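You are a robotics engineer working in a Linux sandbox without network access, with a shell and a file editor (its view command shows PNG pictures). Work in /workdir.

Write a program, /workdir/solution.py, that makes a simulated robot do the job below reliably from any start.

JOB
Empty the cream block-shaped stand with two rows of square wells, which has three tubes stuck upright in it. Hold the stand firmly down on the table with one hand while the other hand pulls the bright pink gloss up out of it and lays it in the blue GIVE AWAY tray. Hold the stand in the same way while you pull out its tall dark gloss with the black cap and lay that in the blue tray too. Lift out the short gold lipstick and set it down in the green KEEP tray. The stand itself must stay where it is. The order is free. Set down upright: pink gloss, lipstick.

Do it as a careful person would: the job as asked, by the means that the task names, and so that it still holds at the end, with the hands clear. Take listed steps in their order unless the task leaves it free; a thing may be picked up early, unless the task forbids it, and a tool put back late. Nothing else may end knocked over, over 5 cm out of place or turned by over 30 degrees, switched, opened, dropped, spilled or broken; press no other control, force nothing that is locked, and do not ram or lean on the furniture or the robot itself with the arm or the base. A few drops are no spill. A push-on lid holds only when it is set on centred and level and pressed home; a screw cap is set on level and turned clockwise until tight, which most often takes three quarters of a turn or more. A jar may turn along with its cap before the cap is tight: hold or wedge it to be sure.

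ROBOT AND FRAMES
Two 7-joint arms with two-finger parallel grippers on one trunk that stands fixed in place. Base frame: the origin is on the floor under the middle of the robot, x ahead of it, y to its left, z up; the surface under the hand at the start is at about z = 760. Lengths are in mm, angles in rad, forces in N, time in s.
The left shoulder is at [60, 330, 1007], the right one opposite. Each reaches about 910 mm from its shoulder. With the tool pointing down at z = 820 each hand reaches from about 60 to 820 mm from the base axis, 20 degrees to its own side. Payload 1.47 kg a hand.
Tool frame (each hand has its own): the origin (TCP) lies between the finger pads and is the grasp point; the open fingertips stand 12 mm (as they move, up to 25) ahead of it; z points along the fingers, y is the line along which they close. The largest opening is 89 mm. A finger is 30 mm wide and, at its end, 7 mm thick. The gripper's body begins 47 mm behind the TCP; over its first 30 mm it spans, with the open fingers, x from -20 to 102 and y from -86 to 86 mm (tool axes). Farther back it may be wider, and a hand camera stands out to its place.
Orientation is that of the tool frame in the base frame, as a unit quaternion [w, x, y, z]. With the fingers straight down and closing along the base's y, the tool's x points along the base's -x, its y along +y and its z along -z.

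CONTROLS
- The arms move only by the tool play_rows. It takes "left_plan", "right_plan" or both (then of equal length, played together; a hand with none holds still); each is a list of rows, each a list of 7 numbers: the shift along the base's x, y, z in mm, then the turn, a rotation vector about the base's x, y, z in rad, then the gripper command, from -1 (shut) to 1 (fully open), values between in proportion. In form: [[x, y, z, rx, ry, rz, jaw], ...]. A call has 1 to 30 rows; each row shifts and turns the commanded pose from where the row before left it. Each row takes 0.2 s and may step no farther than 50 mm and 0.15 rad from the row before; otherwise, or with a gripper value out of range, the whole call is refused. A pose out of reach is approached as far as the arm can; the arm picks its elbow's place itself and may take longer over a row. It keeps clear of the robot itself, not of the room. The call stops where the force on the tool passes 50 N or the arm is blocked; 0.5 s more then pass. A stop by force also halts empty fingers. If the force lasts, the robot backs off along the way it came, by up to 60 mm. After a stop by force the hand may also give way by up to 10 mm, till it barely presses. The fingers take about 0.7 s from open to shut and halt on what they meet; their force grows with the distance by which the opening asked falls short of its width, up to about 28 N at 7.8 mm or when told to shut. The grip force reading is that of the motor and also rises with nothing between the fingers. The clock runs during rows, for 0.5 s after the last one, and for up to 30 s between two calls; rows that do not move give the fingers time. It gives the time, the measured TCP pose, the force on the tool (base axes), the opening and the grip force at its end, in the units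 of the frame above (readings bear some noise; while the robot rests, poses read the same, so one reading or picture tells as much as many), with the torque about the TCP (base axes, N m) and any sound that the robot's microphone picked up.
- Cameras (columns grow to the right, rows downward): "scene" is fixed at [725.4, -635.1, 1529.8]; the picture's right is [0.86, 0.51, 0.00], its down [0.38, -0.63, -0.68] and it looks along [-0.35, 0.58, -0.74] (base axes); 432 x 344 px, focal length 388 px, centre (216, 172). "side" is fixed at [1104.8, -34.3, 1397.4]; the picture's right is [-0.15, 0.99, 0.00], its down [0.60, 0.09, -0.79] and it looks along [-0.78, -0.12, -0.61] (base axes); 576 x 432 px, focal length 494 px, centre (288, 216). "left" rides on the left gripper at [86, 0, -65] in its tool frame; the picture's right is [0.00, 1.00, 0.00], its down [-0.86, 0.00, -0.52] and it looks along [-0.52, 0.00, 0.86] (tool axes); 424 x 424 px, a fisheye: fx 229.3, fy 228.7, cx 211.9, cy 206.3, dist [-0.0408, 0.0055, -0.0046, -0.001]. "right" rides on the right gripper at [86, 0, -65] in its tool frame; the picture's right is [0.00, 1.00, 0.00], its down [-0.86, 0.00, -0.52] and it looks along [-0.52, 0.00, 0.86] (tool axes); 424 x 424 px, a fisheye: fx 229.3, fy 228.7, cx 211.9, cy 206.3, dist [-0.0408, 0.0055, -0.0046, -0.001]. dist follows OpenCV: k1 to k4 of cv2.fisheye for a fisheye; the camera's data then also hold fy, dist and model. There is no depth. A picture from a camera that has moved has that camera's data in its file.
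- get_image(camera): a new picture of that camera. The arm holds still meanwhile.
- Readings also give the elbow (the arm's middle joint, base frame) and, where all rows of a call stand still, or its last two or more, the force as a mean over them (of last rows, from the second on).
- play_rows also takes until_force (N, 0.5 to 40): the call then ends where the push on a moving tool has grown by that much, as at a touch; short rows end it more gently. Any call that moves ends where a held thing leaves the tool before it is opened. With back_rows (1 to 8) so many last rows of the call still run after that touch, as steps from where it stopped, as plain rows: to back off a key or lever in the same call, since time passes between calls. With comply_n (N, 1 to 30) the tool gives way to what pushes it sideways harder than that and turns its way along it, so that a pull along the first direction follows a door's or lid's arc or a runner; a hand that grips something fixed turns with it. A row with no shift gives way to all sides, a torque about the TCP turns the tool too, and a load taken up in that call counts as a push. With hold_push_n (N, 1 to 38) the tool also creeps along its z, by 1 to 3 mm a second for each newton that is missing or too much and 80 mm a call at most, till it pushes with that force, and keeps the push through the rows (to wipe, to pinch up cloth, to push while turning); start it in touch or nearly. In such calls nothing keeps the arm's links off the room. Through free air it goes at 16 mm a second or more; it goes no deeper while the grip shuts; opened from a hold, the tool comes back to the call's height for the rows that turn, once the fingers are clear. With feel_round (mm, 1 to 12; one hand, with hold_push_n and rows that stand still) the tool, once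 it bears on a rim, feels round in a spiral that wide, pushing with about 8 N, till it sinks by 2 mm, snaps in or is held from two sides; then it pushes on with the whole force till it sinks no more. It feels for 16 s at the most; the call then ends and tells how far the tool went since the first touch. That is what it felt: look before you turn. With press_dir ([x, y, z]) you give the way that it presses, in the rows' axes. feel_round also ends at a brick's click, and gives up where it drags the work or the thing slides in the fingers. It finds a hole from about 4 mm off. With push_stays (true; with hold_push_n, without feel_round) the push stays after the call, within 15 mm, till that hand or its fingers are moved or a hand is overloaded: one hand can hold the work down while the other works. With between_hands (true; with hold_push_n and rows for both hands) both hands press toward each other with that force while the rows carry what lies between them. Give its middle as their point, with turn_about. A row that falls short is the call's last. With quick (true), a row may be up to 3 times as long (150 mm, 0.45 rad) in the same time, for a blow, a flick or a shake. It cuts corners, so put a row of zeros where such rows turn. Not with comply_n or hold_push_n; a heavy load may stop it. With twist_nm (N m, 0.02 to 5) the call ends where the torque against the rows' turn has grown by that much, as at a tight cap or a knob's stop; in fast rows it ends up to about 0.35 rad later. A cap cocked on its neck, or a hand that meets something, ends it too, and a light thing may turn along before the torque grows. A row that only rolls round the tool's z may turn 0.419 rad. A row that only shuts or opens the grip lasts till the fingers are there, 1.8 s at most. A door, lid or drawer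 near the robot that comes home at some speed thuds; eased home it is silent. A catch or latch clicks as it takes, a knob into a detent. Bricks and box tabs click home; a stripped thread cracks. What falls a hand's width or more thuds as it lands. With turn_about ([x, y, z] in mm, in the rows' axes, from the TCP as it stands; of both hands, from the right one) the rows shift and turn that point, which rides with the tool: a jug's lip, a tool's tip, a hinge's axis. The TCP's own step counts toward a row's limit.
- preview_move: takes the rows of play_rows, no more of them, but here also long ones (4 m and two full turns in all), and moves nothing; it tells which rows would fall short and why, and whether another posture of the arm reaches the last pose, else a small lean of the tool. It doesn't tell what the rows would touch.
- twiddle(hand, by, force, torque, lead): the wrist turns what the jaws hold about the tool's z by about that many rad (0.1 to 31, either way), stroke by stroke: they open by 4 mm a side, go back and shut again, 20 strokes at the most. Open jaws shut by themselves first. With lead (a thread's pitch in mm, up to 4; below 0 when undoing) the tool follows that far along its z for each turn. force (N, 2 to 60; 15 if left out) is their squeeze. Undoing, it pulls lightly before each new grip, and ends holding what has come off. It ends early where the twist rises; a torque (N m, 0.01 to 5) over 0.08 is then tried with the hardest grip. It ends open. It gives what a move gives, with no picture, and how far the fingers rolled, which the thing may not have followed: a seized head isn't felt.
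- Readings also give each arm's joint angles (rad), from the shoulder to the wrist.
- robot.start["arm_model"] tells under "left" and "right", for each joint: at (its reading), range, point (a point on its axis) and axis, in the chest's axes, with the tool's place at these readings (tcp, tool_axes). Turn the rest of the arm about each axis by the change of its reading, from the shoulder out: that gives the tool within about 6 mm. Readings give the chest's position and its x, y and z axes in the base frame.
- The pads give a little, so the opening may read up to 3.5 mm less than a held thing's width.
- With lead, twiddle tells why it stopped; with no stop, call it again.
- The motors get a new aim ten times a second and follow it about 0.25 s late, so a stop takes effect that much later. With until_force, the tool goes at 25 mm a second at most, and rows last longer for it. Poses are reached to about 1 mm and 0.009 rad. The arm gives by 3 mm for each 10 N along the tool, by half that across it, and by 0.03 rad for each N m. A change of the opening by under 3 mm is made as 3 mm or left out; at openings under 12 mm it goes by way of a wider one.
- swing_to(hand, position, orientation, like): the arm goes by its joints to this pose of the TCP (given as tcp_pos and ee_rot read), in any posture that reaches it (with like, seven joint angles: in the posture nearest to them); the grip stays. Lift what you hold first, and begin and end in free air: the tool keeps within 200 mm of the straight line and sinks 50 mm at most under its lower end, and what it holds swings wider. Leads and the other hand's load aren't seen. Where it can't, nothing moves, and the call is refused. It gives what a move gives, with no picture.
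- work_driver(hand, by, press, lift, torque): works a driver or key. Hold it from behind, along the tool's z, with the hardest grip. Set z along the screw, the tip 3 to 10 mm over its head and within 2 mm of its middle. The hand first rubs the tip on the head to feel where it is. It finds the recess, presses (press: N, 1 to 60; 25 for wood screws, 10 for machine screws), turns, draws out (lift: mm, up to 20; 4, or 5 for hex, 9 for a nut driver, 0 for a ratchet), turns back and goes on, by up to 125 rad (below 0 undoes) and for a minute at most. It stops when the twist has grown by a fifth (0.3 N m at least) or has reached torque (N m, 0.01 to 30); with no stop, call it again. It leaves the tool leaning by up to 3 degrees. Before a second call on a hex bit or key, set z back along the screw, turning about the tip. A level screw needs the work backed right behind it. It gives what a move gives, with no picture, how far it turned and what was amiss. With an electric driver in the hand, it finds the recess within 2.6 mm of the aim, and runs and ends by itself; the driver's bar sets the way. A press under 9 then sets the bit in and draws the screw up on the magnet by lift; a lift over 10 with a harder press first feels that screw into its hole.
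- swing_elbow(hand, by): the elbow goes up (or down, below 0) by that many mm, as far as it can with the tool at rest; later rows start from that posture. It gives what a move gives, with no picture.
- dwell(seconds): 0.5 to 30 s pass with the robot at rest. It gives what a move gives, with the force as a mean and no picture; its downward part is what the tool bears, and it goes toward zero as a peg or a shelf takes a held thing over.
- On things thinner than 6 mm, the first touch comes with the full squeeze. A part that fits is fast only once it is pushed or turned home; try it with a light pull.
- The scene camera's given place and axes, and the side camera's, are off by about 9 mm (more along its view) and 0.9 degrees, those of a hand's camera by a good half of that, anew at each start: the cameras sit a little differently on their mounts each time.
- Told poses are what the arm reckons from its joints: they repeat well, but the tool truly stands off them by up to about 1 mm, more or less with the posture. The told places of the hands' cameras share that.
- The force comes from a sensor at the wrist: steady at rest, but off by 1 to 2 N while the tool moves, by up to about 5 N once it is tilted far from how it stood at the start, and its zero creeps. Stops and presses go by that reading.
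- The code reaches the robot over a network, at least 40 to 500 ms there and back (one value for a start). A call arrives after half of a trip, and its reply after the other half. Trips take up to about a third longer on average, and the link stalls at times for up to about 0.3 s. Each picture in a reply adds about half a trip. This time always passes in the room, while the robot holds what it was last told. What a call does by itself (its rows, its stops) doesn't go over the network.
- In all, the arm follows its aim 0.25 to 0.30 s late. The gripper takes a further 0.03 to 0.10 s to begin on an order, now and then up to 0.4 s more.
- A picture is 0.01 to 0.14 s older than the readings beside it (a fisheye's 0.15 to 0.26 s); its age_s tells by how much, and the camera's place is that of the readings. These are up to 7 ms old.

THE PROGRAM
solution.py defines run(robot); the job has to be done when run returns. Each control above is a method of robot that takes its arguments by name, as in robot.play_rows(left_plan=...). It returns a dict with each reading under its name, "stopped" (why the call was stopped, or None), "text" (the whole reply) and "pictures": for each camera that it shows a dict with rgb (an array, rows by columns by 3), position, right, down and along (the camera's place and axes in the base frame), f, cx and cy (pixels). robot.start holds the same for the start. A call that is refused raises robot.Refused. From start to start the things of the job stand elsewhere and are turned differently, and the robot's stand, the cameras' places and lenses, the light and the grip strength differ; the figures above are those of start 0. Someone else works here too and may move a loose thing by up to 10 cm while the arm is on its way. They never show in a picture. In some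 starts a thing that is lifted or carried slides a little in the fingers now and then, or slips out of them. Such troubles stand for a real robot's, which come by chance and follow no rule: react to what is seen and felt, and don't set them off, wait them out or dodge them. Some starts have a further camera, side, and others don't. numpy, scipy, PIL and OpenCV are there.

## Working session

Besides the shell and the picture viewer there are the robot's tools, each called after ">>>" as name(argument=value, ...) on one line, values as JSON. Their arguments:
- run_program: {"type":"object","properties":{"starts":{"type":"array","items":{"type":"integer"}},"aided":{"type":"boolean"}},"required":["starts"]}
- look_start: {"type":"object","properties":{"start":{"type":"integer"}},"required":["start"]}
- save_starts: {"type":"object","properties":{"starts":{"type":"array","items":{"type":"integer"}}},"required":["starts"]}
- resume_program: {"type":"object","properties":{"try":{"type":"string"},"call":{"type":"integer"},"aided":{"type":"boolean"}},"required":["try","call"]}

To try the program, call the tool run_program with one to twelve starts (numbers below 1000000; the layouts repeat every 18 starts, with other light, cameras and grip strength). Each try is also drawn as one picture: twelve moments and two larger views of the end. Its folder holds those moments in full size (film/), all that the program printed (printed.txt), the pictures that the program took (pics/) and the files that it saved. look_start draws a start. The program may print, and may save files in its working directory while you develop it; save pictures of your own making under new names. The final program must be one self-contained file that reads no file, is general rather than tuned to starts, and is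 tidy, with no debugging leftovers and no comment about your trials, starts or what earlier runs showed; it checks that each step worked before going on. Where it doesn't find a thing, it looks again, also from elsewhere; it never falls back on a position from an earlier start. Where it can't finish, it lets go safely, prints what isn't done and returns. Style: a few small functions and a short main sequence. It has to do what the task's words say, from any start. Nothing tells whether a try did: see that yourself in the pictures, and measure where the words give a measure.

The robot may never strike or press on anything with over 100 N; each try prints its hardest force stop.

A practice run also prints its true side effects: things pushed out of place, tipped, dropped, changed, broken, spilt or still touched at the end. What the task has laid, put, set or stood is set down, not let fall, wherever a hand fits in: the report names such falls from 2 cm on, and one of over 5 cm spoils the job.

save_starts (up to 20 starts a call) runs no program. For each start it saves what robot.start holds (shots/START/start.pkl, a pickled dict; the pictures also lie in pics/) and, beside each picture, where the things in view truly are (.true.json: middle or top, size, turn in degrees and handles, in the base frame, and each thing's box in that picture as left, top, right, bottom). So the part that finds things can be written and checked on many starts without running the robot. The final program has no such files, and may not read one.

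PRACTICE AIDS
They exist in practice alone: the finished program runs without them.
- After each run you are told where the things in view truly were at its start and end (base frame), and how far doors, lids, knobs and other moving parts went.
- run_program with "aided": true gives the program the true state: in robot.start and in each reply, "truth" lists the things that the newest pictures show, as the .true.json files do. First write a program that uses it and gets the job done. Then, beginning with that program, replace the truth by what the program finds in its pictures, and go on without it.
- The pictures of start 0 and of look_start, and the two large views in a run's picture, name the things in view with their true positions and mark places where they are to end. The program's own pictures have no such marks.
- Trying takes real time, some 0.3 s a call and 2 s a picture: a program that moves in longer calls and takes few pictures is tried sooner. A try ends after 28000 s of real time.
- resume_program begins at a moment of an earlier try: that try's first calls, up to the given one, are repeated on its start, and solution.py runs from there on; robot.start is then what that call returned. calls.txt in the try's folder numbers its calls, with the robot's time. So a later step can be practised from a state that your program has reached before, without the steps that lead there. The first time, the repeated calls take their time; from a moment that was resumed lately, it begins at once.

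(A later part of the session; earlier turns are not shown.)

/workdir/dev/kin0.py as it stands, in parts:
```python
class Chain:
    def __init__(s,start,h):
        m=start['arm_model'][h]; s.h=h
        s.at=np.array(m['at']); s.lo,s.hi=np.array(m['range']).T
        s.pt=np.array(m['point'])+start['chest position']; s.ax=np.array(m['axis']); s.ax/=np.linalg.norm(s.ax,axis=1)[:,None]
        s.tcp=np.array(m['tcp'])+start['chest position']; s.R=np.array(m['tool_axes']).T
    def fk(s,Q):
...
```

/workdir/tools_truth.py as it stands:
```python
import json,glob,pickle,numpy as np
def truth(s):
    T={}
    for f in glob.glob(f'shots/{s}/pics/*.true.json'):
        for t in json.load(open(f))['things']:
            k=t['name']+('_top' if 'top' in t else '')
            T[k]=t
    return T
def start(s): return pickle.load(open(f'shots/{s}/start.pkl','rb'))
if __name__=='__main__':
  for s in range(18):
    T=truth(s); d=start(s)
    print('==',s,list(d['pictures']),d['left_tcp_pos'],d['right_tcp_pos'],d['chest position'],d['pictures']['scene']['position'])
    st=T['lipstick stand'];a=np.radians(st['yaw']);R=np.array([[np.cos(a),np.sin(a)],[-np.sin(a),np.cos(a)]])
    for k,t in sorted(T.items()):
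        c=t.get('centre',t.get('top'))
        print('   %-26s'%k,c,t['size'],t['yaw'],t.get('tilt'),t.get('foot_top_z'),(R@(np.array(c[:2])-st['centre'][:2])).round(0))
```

View /workdir/v/a.png

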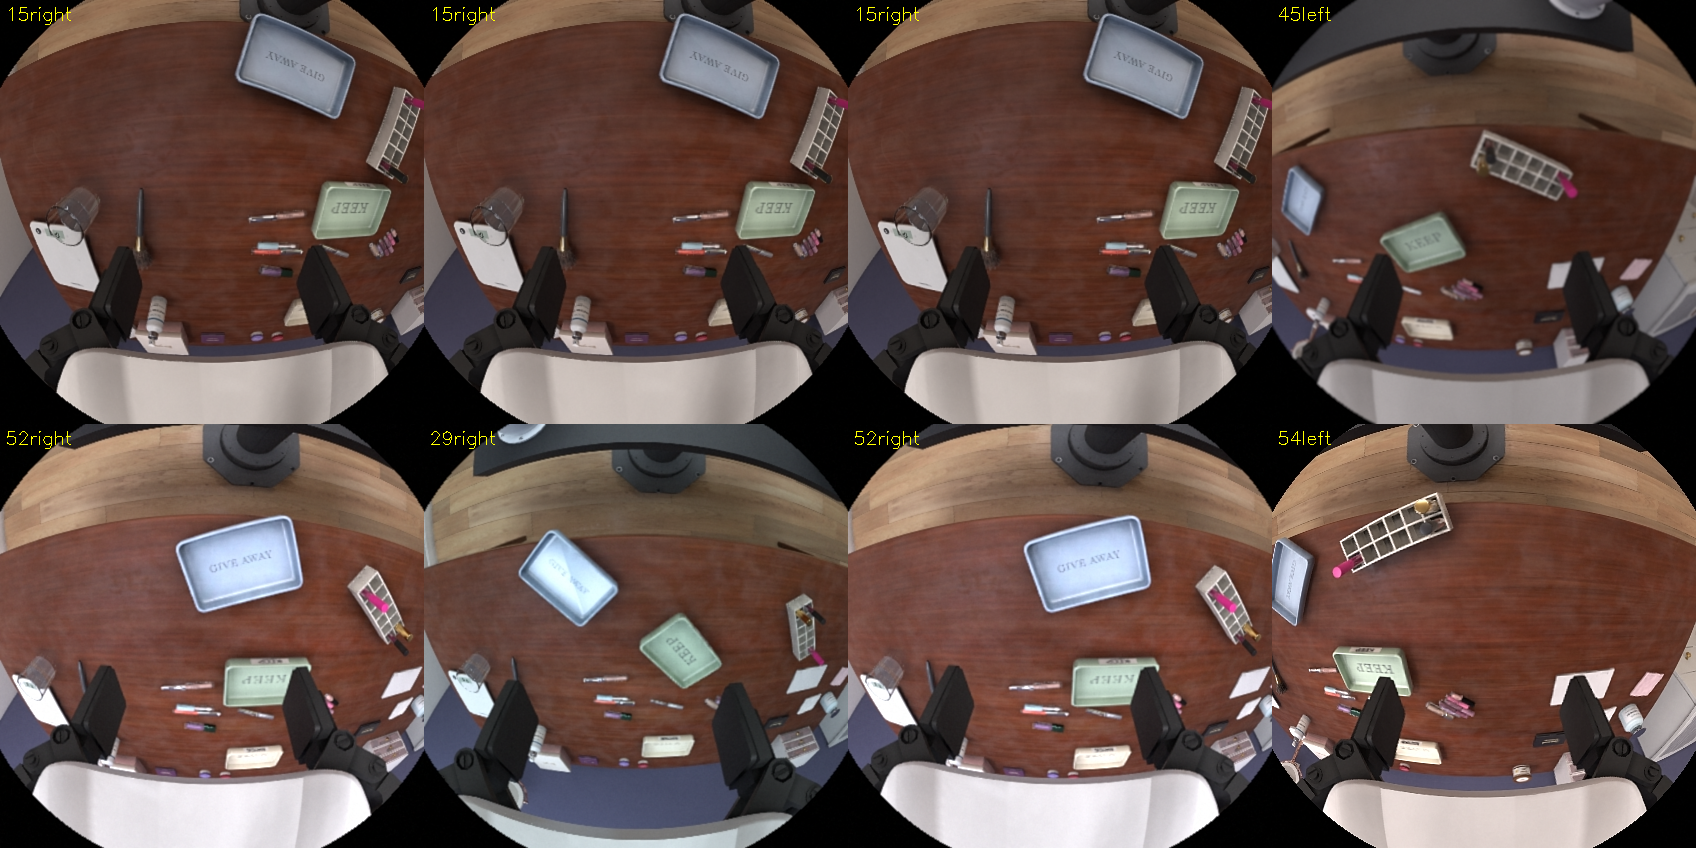

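```bash
cd /workdir; mkdir -p src; cat > src/p0_head.py <<'E'
"""Empty the lipstick stand into the two trays.

The lipstick is lifted out with one hand and stood in the green tray. For each gloss one hand
presses the stand down on the table while the other pulls the gloss out and sets it down in the
blue tray. Lengths are in mm, angles in rad, forces in N, all in the base frame unless noted.
"""
from collections import namedtuple
from dataclasses import dataclass
from itertools import product

import cv2
import numpy as np
from scipy.ndimage import gaussian_filter1d
from scipy.optimize import least_squares
from scipy.spatial.distance import cdist
from scipy.spatial.transform import Rotation

TABLE = 760.0                       # heights: table top,
FLOOR = 764.0                       # floor of a well or a tray,
TRAY_TOP = 788.0                    # rim of a tray,
STAND_TOP = 796.0                   # rim of the stand,
CARRY = 880.0                       # foot of a carried tube,
TRAVEL = 990.0                      # TCP when an arm swings
STAND_HALF = (85.5, 29.5)
TRAY_HALF = (85.0, 57.5)
PITCH = 28.0                        # of the stand's wells
FULL_OPENING = 89.0
TUBE_OPENING = 36.0                 # of the fingers as they go round a tube
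HOLD_FORCE = 20.0
UP = np.array([0.0, 0.0, 1.0])
TOOL_DOWN = np.diag([-1.0, 1.0, -1.0])

Pose = namedtuple("Pose", "p R q")                  # TCP, tool axes, joint angles
Block = namedtuple("Block", "place half round top")  # upright prism; place is (x, y, yaw)


class Setback(Exception):
    """A step did not work out, so the robot has to look again and plan anew."""


@dataclass
class Tube:
    name: str
    colour: str                     # of the cap
    length: float
    radius: float
    cap: float                      # length of the cap
    tray: str
    needs_hold: bool
    foot: np.ndarray = None         # None while its place is unknown
    axis: np.ndarray = None         # from the foot to the cap
    state: str = "lost"             # "in stand", "astray", "in hand", "done" or "lost"


def make_tubes():
    return [Tube("gold lipstick", "gold", 76, 9.5, 46, "green", False),
            Tube("dark gloss", "black", 96, 7.5, 31, "blue", True),
            Tube("pink gloss", "pink", 90, 8.0, 31, "blue", True)]


E
cat > src/p1_geom.py <<'E'
# ---------------------------------------------------------------- geometry

def turn(vector):
    """Rotation matrices of rotation vectors, in a batch of any shape."""
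    vector = np.asarray(vector, float)
    return Rotation.from_rotvec(vector.reshape(-1, 3)).as_matrix().reshape(vector.shape + (3,))


def turn_between(start, end):
    return Rotation.from_matrix(end @ np.swapaxes(start, -1, -2)).as_rotvec()


def heading(angle):
    return np.stack([np.cos(angle), np.sin(angle), np.zeros_like(angle)], -1)


def tool_axes(azimuth, lean, roll=0.0):
    """A tool whose wrist leans toward the azimuth. Roll 0 has the camera on the upper side."""
    return turn(lean * heading(azimuth + np.pi / 2)) @ turn((azimuth + roll) * UP) @ TOOL_DOWN


def to_base(place, uv, z):
    """Points given along and across a thing that lies at place, at height z."""
    uv = np.asarray(uv, float)
    return ([place[0], place[1], z] + uv[..., :1] * heading(place[2])
            + uv[..., 1:] * heading(place[2] + np.pi / 2))


def to_local(place, points):
    return ((points - [place[0], place[1], 0]) @ turn(place[2] * UP))[..., :2]


def hand_balls(opening):
    """Balls (x, y, z, radius) that fill the gripper, its camera and the wrist, in the tool frame."""
    y = opening / 2
    half = [(x, y + 3.5, z, 4) for x in (-11.5, -4, 4, 11.5) for z in (21.5, 14)]
    half += [(x, y + 6.5, z, 8) for x in (-9, 0, 9) for z in (6, -5, -16)]
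    half += [(0, y + 12, -28, 13), (0, y + 26, -38, 12), (0, y + 39, -48, 12)]
    half += [(x, side, -59, 15) for x in (-12, 12) for side in (12, 28, 43)]
    half += [(0, 30, -80, 31), (0, 20, -105, 37), (0, 12, -132, 41)]
    middle = [(94, 0, -78, 28), (60, 0, -110, 14), (-45, 0, -95, 22), (-45, 0, -110, 22),
              (0, 0, -170, 50), (0, 0, -215, 46), (0, 0, -260, 50)]
    return np.vstack([half, np.multiply(half, [1, -1, 1, 1]), middle])


def posed(balls, p, R):
    """Balls of the tool frame at a batch of tool poses."""
    centres = p[..., None, :] + balls[:, :3] @ np.swapaxes(R, -1, -2)
    return np.concatenate([centres, np.broadcast_to(balls[:, 3:], centres.shape[:-1] + (1,))], -1)


def raised(balls, heights):
    """The room that balls sweep on a vertical move."""
    return np.concatenate([balls + [0, 0, h, 0] for h in heights], -2)


def gap_to_blocks(balls, blocks):
    gap = balls[..., 2] - TABLE
    for block in blocks:
        outside = np.maximum(abs(to_local(block.place, balls[..., :3])) - block.half, 0)
        beside = np.maximum(np.hypot(outside[..., 0], outside[..., 1]) - block.round, 0)
        gap = np.minimum(gap, np.hypot(beside, np.maximum(balls[..., 2] - block.top, 0)))
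    return (gap - balls[..., 3]).min(-1)


def gap_to_balls(balls, others):
    gap = (cdist(balls[..., :3].reshape(-1, 3), others[:, :3]) - others[:, 3]).min(1)
    return (gap.reshape(balls.shape[:-1]) - balls[..., 3]).min(-1)


def shortfall(value, need, want):
    """The cost of a margin: none from want on, 1 at need, infinite below it."""
    return np.where(value < need, np.inf, np.clip((want - value) / (want - need), 0, None) ** 2)


class Chain:
    """Kinematics of one arm, for batches of postures."""

    def __init__(self, start, side):
        model = start["arm_model"][side]
        chest, axes = np.array(start["chest position"]), np.array(start["chest axes"])
        self.zero = np.array(model["at"])
        self.low, self.high = np.array(model["range"]).T
        self.points = chest + np.array(model["point"]) @ axes
        self.axes = np.array(model["axis"]) @ axes
        self.tcp = chest + np.array(model["tcp"]) @ axes
        self.tool = (np.array(model["tool_axes"]) @ axes).T

    def forward(self, q):
        """The TCP, the tool axes, and a point and the direction of each joint axis."""
        turns = turn((q - self.zero)[..., None] * self.axes)
        R, shift, points, axes = np.tile(np.eye(3), (len(q), 1, 1)), 0.0, [], []
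        for i in range(7):
            points.append(R @ self.points[i] + shift)
            axes.append(R @ self.axes[i])
            R = R @ turns[:, i]
            shift = points[-1] - R @ self.points[i]
        return R @ self.tcp + shift, R @ self.tool, np.stack(points, 1), np.stack(axes, 1)

    def solve(self, p, R, near=None):
        """Postures for tool poses, elbow up or close to given ones, and the cost of each."""
        rest = np.tile([0, 0.2, 0, 1.8, 0, 1.2, 0], (len(p), 1))
        rest[:, 0] = np.arctan2(*(p - self.points[0]).T[1::-1]) * np.sign(self.axes[0, 2])
        q = rest.copy() if near is None else near.copy()
        for left in range(36 if near is None else 5, 0, -1):
            tcp, tool, points, axes = self.forward(q)
            error = np.hstack([(p - tcp) / 300, turn_between(tool, R)])[..., None]
            JT = np.concatenate([np.cross(axes, tcp[:, None] - points) / 300, axes], 2)
            J = JT.transpose(0, 2, 1)
            drift = ((rest - q) * [0, 0, 0.3, 0, 0.1, 0, 0] * (left > 6))[..., None]
            step = (drift + JT @ np.linalg.solve(J @ JT + 1e-3 * np.eye(6), error - J @ drift))[..., 0]
            q += step / np.maximum(1, abs(step).max(1, keepdims=True) / 0.4)
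            if near is None:
                q[:, 6] = (q[:, 6] + np.pi) % (2 * np.pi) - np.pi
        margin = np.minimum(q - self.low, self.high - q).min(1)
        agility = np.sqrt(np.linalg.eigvalsh(J @ JT)[:, 0].clip(0))
        cost = shortfall(margin, 0.15, 0.5) + shortfall(agility, 0.06, 0.25)
        return q, np.where(abs(error).max((1, 2)) < 0.004, cost, np.inf)

    def link_balls(self, q):
        """Balls that fill the upper arm, the forearm and the wrist joints."""
        _, _, points, axes = self.forward(q)
        back = axes[:, 4] * np.sign(np.sum(axes[:, 4] * (points[:, 3] - points[:, 4]), 1))[:, None]
        balls = [(points[:, 0] + (points[:, 2] - points[:, 0]) * k, 70) for k in (0, 0.3, 0.6, 0.9)]
        balls += [(points[:, 3], 85), (points[:, 4], 68)]
        balls += [(points[:, 4] + back * k, 62) for k in (60, 120, 180, 240, 300)]
        return np.stack([np.c_[centre, np.full(len(q), r)] for centre, r in balls], 1)

    def balls(self, q, tool_balls):
        p, R, _, _ = self.forward(q)
        return np.concatenate([posed(tool_balls, p, R), self.link_balls(q)], 1)


E
cat > src/p4_plan.py <<'E'
# ---------------------------------------------------------------- planning

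Plan = namedtuple("Plan", "cost tube arm grasp route holder hold")


def load_of(tube, grasp):
    """Balls that fill a held tube, from its foot to its top, in the tool frame."""
    centres = tube.foot + np.outer(np.linspace(0, tube.length, 10), tube.axis)
    return np.c_[(centres - grasp.p) @ grasp.R, np.full(10, tube.radius + 1)]


def reachable(arm, p, R, cost, rise):
    """Those tool poses that the arm reaches on a vertical way, as (cost, pose), best first."""
    keep = np.isfinite(cost)
    if not keep.any():
        return []
    p, R, cost = p[keep], R[keep], cost[keep]
    q, strain = arm.chain.solve(p, R)
    cost = cost + np.maximum(strain, arm.chain.solve(p + rise * UP, R, q)[1])
    cost += shortfall((arm.chain.link_balls(q) @ [0, 0, 1, -1]).min(1) - TABLE, 60, 130)
    return [(cost[i], Pose(p[i], R[i], q[i])) for i in np.argsort(cost) if np.isfinite(cost[i])]


def grasp_options(arm, tube, blocks):
    """Ways to take a standing tube: the fingers close level, and the tool leans about that line."""
    azimuth, lean, height = np.array(list(product(
        np.radians(range(0, 360, 15)), np.radians([0, 15, -15, 30, -30, 45, 60, 72]),
        (58, tube.length - 16)))).T
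    R = np.array([tool_axes(a, l) for a, l in zip(azimuth, lean)])
    p = tube.foot + np.outer(height, tube.axis) - 10 * R[:, :, 2]
    gap = np.minimum(*(gap_to_blocks(posed(hand_balls(opening), p, R), blocks)
                       for opening in (TUBE_OPENING, 2 * tube.radius)))
    cost = shortfall(gap, 3, 8) + 0.4 * lean ** 2 + 0.01 * (height - 58)
    return reachable(arm, p, R, cost, CARRY - FLOOR)


def hold_options(arm, stand, blocks):
    """Ways to press the shut fingertips on a crossing of the stand's inner walls."""
    azimuth, lean, roll, along = np.array(list(product(
        np.radians(range(0, 360, 20)), np.radians([20, 35, 50, 62]), np.radians([0, 180, 90, -90]),
        PITCH * np.arange(-2, 3)))).T
    R = np.array([tool_axes(*angles) for angles in zip(azimuth, lean, roll)])
    tip = np.c_[np.round(-15 * np.cos(roll)), np.round(7 * np.sin(roll)), np.full(len(R), 25)]
    p = to_base(stand, np.c_[along, 0 * along], STAND_TOP) - (R @ tip[..., None])[..., 0]
    balls = posed(hand_balls(0), p, R)
    upper = balls[:, hand_balls(0)[:, 2] < -20]
    gap = np.minimum(gap_to_blocks(balls, blocks) - 5,
                     gap_to_blocks(upper, [Block(stand, STAND_HALF, 0, STAND_TOP)]))
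    cost = (shortfall(gap, 2, 12) + 0.3 * lean ** 2 + 0.25 * np.sin(roll) ** 2
            + 0.05 * (along / PITCH) ** 2)
    return reachable(arm, p, R, cost, 100)


def plan_route(arm, grasp, load, goals, blocks, others):
    """The best way from a grasp to standing the load at a goal: up, aside, over the goal, down."""
    axis = grasp.R @ (load[-1, :3] - load[0, :3])
    upright = Rotation.align_vectors([UP], [axis])[0].as_matrix() @ grasp.R
    asides = [np.zeros(3), *(120 * heading(np.radians(range(0, 360, 45))))]
    goal, yaw, aside = map(np.array, zip(*product(goals, np.radians(range(-150, 151, 30)), asides)))
    R = turn(np.outer(yaw, UP)) @ upright
    down = goal - R @ load[0, :3]
    over = down + (CARRY - FLOOR) * UP
    lifted = np.tile([*grasp.p[:2], over[0, 2]], (len(R), 1))
    level = np.tile(grasp.R, (len(R), 1, 1))
    stops = [(np.tile(grasp.p, (len(R), 1)), level), (lifted, level), (lifted + aside, level),
             (over, R), (down, R)]
    tool_balls = np.vstack([hand_balls(TUBE_OPENING), load])
    alive, q = np.arange(len(R)), np.tile(grasp.q, (len(R), 1))
    worst, postures = np.zeros(len(R)), []
    for (p0, R0), (p1, R1), count in zip(stops, stops[1:], (3, 3, 9, 3)):
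        for share in np.linspace(0, 1, count + 1)[1:]:
            p = (p0 + share * (p1 - p0))[alive]
            Rs = (turn(share * turn_between(R0, R1)) @ R0)[alive]
            q[alive], strain = arm.chain.solve(p, Rs, q[alive])
            balls = arm.chain.balls(q[alive], tool_balls)
            gap = gap_to_blocks(np.delete(balls, len(tool_balls) - 1 - np.arange(len(load)), 1), blocks)
            cost = strain + shortfall(gap_to_balls(balls, others), 8, 30) + shortfall(gap, 6, 14)
            worst[alive] = np.maximum(worst[alive], cost)
            alive = alive[np.isfinite(cost)]
            if not len(alive):
                return np.inf, None
        postures.append(q.copy())
    total = worst + 0.05 * yaw ** 2 + 0.1 * aside.any(1)
    best = total.argmin()
    return total[best], [Pose(p[best], R[best], q[best]) for (p, R), q in zip(stops[1:], postures)]


def pairings(arm, grasps, holder, holds):
    """Grasps with a hold that leaves them room, as (cost, grasp, hold), best first."""
    costs = np.array([cost for cost, _ in holds])
    holding = holder.chain.balls(np.array([hold.q for _, hold in holds]), hand_balls(0))
    pairs = []
    for cost, grasp in grasps:
        pulling = raised(arm.chain.balls(grasp.q[None], hand_balls(TUBE_OPENING))[0], (0, 55, 110))
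        total = cost + costs + shortfall(gap_to_balls(holding, pulling), 8, 30)
        pairs += [(total[i], grasp, holds[i][1]) for i in np.argsort(total)[:2] if np.isfinite(total[i])]
    return sorted(pairs, key=lambda pair: pair[0])


def plan_move(scene, tube, arm, other, hold_on=True):
    """How one arm takes a tube to its tray, while the other holds the stand or stays parked."""
    blocks = scene.blocks(but=tube)
    grasps = grasp_options(arm, tube, blocks)[:60]
    holding = tube.needs_hold and tube.state == "in stand"
    if holding:
        holds = hold_options(other, scene.stand, scene.blocks(stand=False))[:400]
        pairs = pairings(arm, grasps, other, holds) if holds else []
    else:
        pairs = [(cost, grasp, None) for cost, grasp in grasps]
    best = Plan(np.inf, *[None] * 6)
    for cost, grasp, hold in pairs[:25]:
        if cost + 0.2 >= best.cost:
            break
        others = other.chain.balls((hold if holding and hold_on else other.home).q[None], hand_balls(0))[0]
        extra, route = plan_route(arm, grasp, load_of(tube, grasp), scene.spots(tube), blocks, others)
        if cost + extra < best.cost:
            best = Plan(cost + extra, tube, arm, grasp, route, other if holding else None, hold)
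    return best


E
cat > dev/plantest.py <<'E'
import sys,time; sys.path[:0]=['.']
from tools_truth import truth,start
for f in ('p0_head','p1_geom','p4_plan'): exec(open(f'src/{f}.py').read())
np.set_printoptions(precision=2,suppress=True,linewidth=170)
class A:
    def __init__(s,d,side):
        s.side=side; s.chain=Chain(d,side); sg=1 if side=='left' else -1
        p=np.array([[330.,430*sg,1080]]); R=tool_axes(np.pi,0)[None]; q,c=s.chain.solve(p,R); s.home=Pose(p[0],R[0],q[0])
class S:
    def blocks(s,but=None,stand=True):
        b=[Block(s.stand,STAND_HALF,0,STAND_TOP)] if stand else []
        b+=[Block(t,TRAY_HALF,0,TRAY_TOP) for t in s.trays.values()]
        return b+[Block((*t.foot[:2],0),(0,0),t.radius,t.foot[2]+t.length) for t in s.tubes if t is not but]
    def spots(s,tube):
        sp=to_base(s.trays[tube.tray],[[-42,0],[42,0]] if tube.tray=='blue' else [[0,0]],FLOOR)
        return [p for p in sp if all(np.linalg.norm(p-t.foot)>50 for t in s.tubes if t.state=='done')]
def desc(P):
    z=P.R[:,2]; return 'lean %2.0f az %4.0f camz %4.1f q%s'%(np.degrees(np.arccos(-z[2].clip(-1,1))),np.degrees(np.arctan2(-z[1],-z[0])),P.R[2,0],P.q.round(1))
for n in map(int,sys.argv[1:]):
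    d=start(n);T=truth(n);L,R=A(d,'left'),A(d,'right');s=S()
    pl=lambda t:np.array([*t.get('centre',t.get('top'))[:2],np.radians(t['yaw'])])
    s.stand=pl(T['lipstick stand']); s.trays={'blue':pl(T['give away tray_top']),'green':pl(T['keep tray_top'])}
    s.tubes=make_tubes()
    for t,w in zip(s.tubes,[(-70,-14),(-70,14),(70,14)]): t.foot=to_base(s.stand,w,FLOOR); t.axis=UP; t.state='in stand'
    print('==',n,s.stand[:2],np.degrees(s.stand[2]).round())
    while True:
        todo=[t for t in s.tubes if t.state!='done']
        if not todo: break
        if not todo[0].needs_hold: todo=todo[:1]
        t0=time.time()
        plans=[plan_move(s,t,a,o) for t in todo for a,o in((R,L),(L,R))]
        b=min(plans,key=lambda p:p.cost)
        print('  ',np.array([p.cost for p in plans]),'%.1fs'%(time.time()-t0),end=' ')
        if b.tube is None: print('FAIL'); break
        print(b.tube.name[:4],b.arm.side[0],desc(b.grasp),'| hold',desc(b.hold) if b.hold else '')
        b.tube.foot=b.route[-1].p+b.route[-1].R@load_of(b.tube,b.grasp)[0,:3]; b.tube.state='done'
E
export OMP_NUM_THREADS=1 OPENBLAS_NUM_THREADS=1; (python3 dev/plantest.py 0 1 2 3 4 5 6 7 8 > /tmp/a.txt 2>&1 & python3 dev/plantest.py 9 10 11 12 13 14 15 16 17 > /tmp/b.txt 2>&1; wait); cat /tmp/a.txt /tmp/b.txt | sed 's/q\[[^]]*\]//g'
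```

```text
== 0 [388. -16.] -73.0
   [0.06 0.51] 1.2s gold r lean  0 az -180 camz  0.0  | hold 
   [0.51 0.68 0.19 1.15] 13.3s pink r lean 15 az  -45 camz -0.3  | hold lean 35 az -160 camz -0.6 
   [0.51  inf] 6.1s dark r lean 15 az   15 camz -0.3  | hold lean 62 az -140 camz  0.9 
== 1 [436. -15.] -103.0
   [0.05 0.12] 0.6s gold r lean  0 az -180 camz  0.0  | hold 
   [0.36 0.75 0.28 1.2 ] 15.1s pink r lean 15 az  -75 camz -0.3  | hold lean 35 az  180 camz -0.6 
   [0.29  inf] 6.4s dark r lean 15 az   -0 camz -0.3  | hold lean 35 az  180 camz -0.6 
== 2 [ 565. -148.] -119.0
   [0.07 0.29] 1.1s gold r lean 15 az  150 camz  0.3  | hold 
   [0.38  inf 0.2   inf] 11.9s pink r lean 15 az  -90 camz -0.3  | hold lean 35 az  160 camz  0.6 
   [0.31  inf] 5.5s dark r lean 15 az  -30 camz  0.3  | hold lean 35 az  180 camz -0.6 
== 3 [ 454. -116.] -14.0
   [0.   0.23] 0.8s gold r lean  0 az -180 camz  0.0  | hold 
   [0.44  inf 0.32 1.19] 12.9s pink r lean 15 az  -30 camz -0.3  | hold lean 50 az -120 camz  0.8 
   [0.35  inf] 6.2s dark r lean 15 az  180 camz -0.3  | hold lean 35 az   60 camz  0.6 
== 4 [525.  80.] -64.0
   [0.32 0.21] 0.9s gold l lean 15 az -150 camz -0.3  | hold 
   [0.82  inf 0.19  inf] 13.5s pink r lean 15 az  -60 camz -0.3  | hold lean 35 az -160 camz -0.6 
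   [1.09  inf] 6.3s dark r lean 30 az -165 camz -0.5  | hold lean 50 az   40 camz  0.0 
== 5 [655. 122.] 120.0
   [1.24  inf] 1.4s gold r lean 15 az -150 camz  0.3  | hold 
   [0.46  inf 1.24  inf] 10.2s dark r lean 15 az -135 camz  0.3  | hold lean 35 az   80 camz -0.0 
   [1.35  inf] 4.6s pink r lean 30 az  180 camz -0.5  | hold lean 50 az   60 camz  0.0 
== 6 [614. 147.] 154.0
   [ inf 0.59] 1.0s gold l lean 15 az   60 camz  0.3  | hold 
   [0.62  inf 0.35  inf] 10.3s pink r lean 15 az -165 camz -0.3  | hold lean 50 az   80 camz  0.8 
   [0.41  inf] 5.4s dark r lean 30 az -105 camz  0.5  | hold lean 20 az  140 camz -0.3 
== 7 [644. 176.] 115.0
   [inf inf] 0.7s FAIL
== 8 [400. 151.] 118.0
   [0. 0.] 0.3s gold r lean  0 az -180 camz  0.0  | hold 
   [0.19  inf 0.58  inf] 13.7s dark r lean 15 az  -90 camz -0.3  | hold lean 35 az   20 camz -0.6 
   [0.58  inf] 6.1s pink r lean 15 az -150 camz -0.3  | hold lean 50 az   40 camz  0.0 
== 9 [418. 226.] 67.0
   [0.05 0.05] 0.4s gold l lean  0 az -180 camz  0.0  | hold 
   [0.26  inf 2.43  inf] 12.3s dark r lean 15 az -150 camz -0.3  | hold lean 35 az   -0 camz -0.6 
   [0.78  inf] 6.0s pink r lean 30 az  -60 camz  0.5  | hold lean 50 az -140 camz -0.8 
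== 10 [520. -76.] 100.0
   [ 0. inf] 0.8s gold r lean  0 az -180 camz  0.0  | hold 
   [0.36  inf 0.83 1.25] 13.0s dark r lean 15 az -105 camz -0.3  | hold lean 35 az   20 camz  0.6 
   [0.96  inf] 7.0s pink r lean 15 az  150 camz -0.3  | hold lean 62 az   40 camz  0.9 
== 11 [531. 309.] 31.0
   [0.51 0.  ] 0.3s gold l lean  0 az -180 camz  0.0  | hold 
   [0.8   inf 2.06  inf] 10.6s dark r lean 15 az -150 camz -0.3  | hold lean 62 az  120 camz  0.9 
   [2.02  inf] 4.9s pink r lean 72 az  -90 camz  1.0  | hold lean 35 az -140 camz -0.6 
== 12 [416. 220.] 8.0
   [0.05 0.15] 0.3s gold r lean  0 az -180 camz  0.0  | hold 
   [0.52  inf 0.75  inf] 13.7s dark r lean  0 az -180 camz  0.0  | hold lean 50 az   80 camz -0.0 
   [0.39  inf] 6.6s pink r lean 15 az  -90 camz -0.3  | hold lean 35 az -140 camz -0.6 
== 13 [ 408. -133.] -84.0
   [0.04 0.45] 1.3s gold r lean  0 az -180 camz  0.0  | hold 
   [0.41 1.28 0.19 0.9 ] 13.9s pink r lean 15 az  -75 camz -0.3  | hold lean 35 az  180 camz -0.6 
   [0.41  inf] 6.6s dark r lean 15 az   60 camz -0.3  | hold lean 50 az -160 camz  0.8 
== 14 [680. 107.] -60.0
   [0.23 0.3 ] 1.1s gold r lean 30 az -150 camz  0.5  | hold 
   [2.87  inf 0.67 1.65] 11.2s pink r lean 30 az -120 camz  0.5  | hold lean 35 az  180 camz  0.0 
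   [3.15  inf] 4.8s dark r lean 30 az -165 camz  0.5  | hold lean 62 az -160 camz  0.0 
== 15 [491.  -8.] 163.0
   [0.05 0.16] 0.6s gold r lean  0 az -180 camz  0.0  | hold 
   [0.19  inf 0.29  inf] 12.5s dark r lean 15 az  -45 camz -0.3  | hold lean 35 az   80 camz  0.6 
   [0.19  inf] 5.6s pink r lean 15 az  165 camz -0.3  | hold lean 35 az   20 camz -0.6 
== 16 [484. 149.] -129.0
   [2.14 0.36] 1.4s gold l lean 15 az  135 camz  0.3  | hold 
   [0.65 0.93 0.27 0.51] 10.5s pink r lean 15 az  -90 camz -0.3  | hold lean 35 az  120 camz -0.6 
   [0.55  inf] 6.2s dark r lean 15 az  -90 camz  0.3  | hold lean 35 az -160 camz -0.6 
== 17 [400.  22.] -125.0
   [0.   0.33] 0.8s gold r lean  0 az -180 camz  0.0  | hold 
   [0.38 0.63 0.33 1.69] 13.8s pink r lean 15 az  -90 camz -0.3  | hold lean 50 az  160 camz  0.8 
   [0.25  inf] 6.0s dark r lean 15 az   30 camz -0.3  | hold lean 35 az -160 camz -0.6 
```

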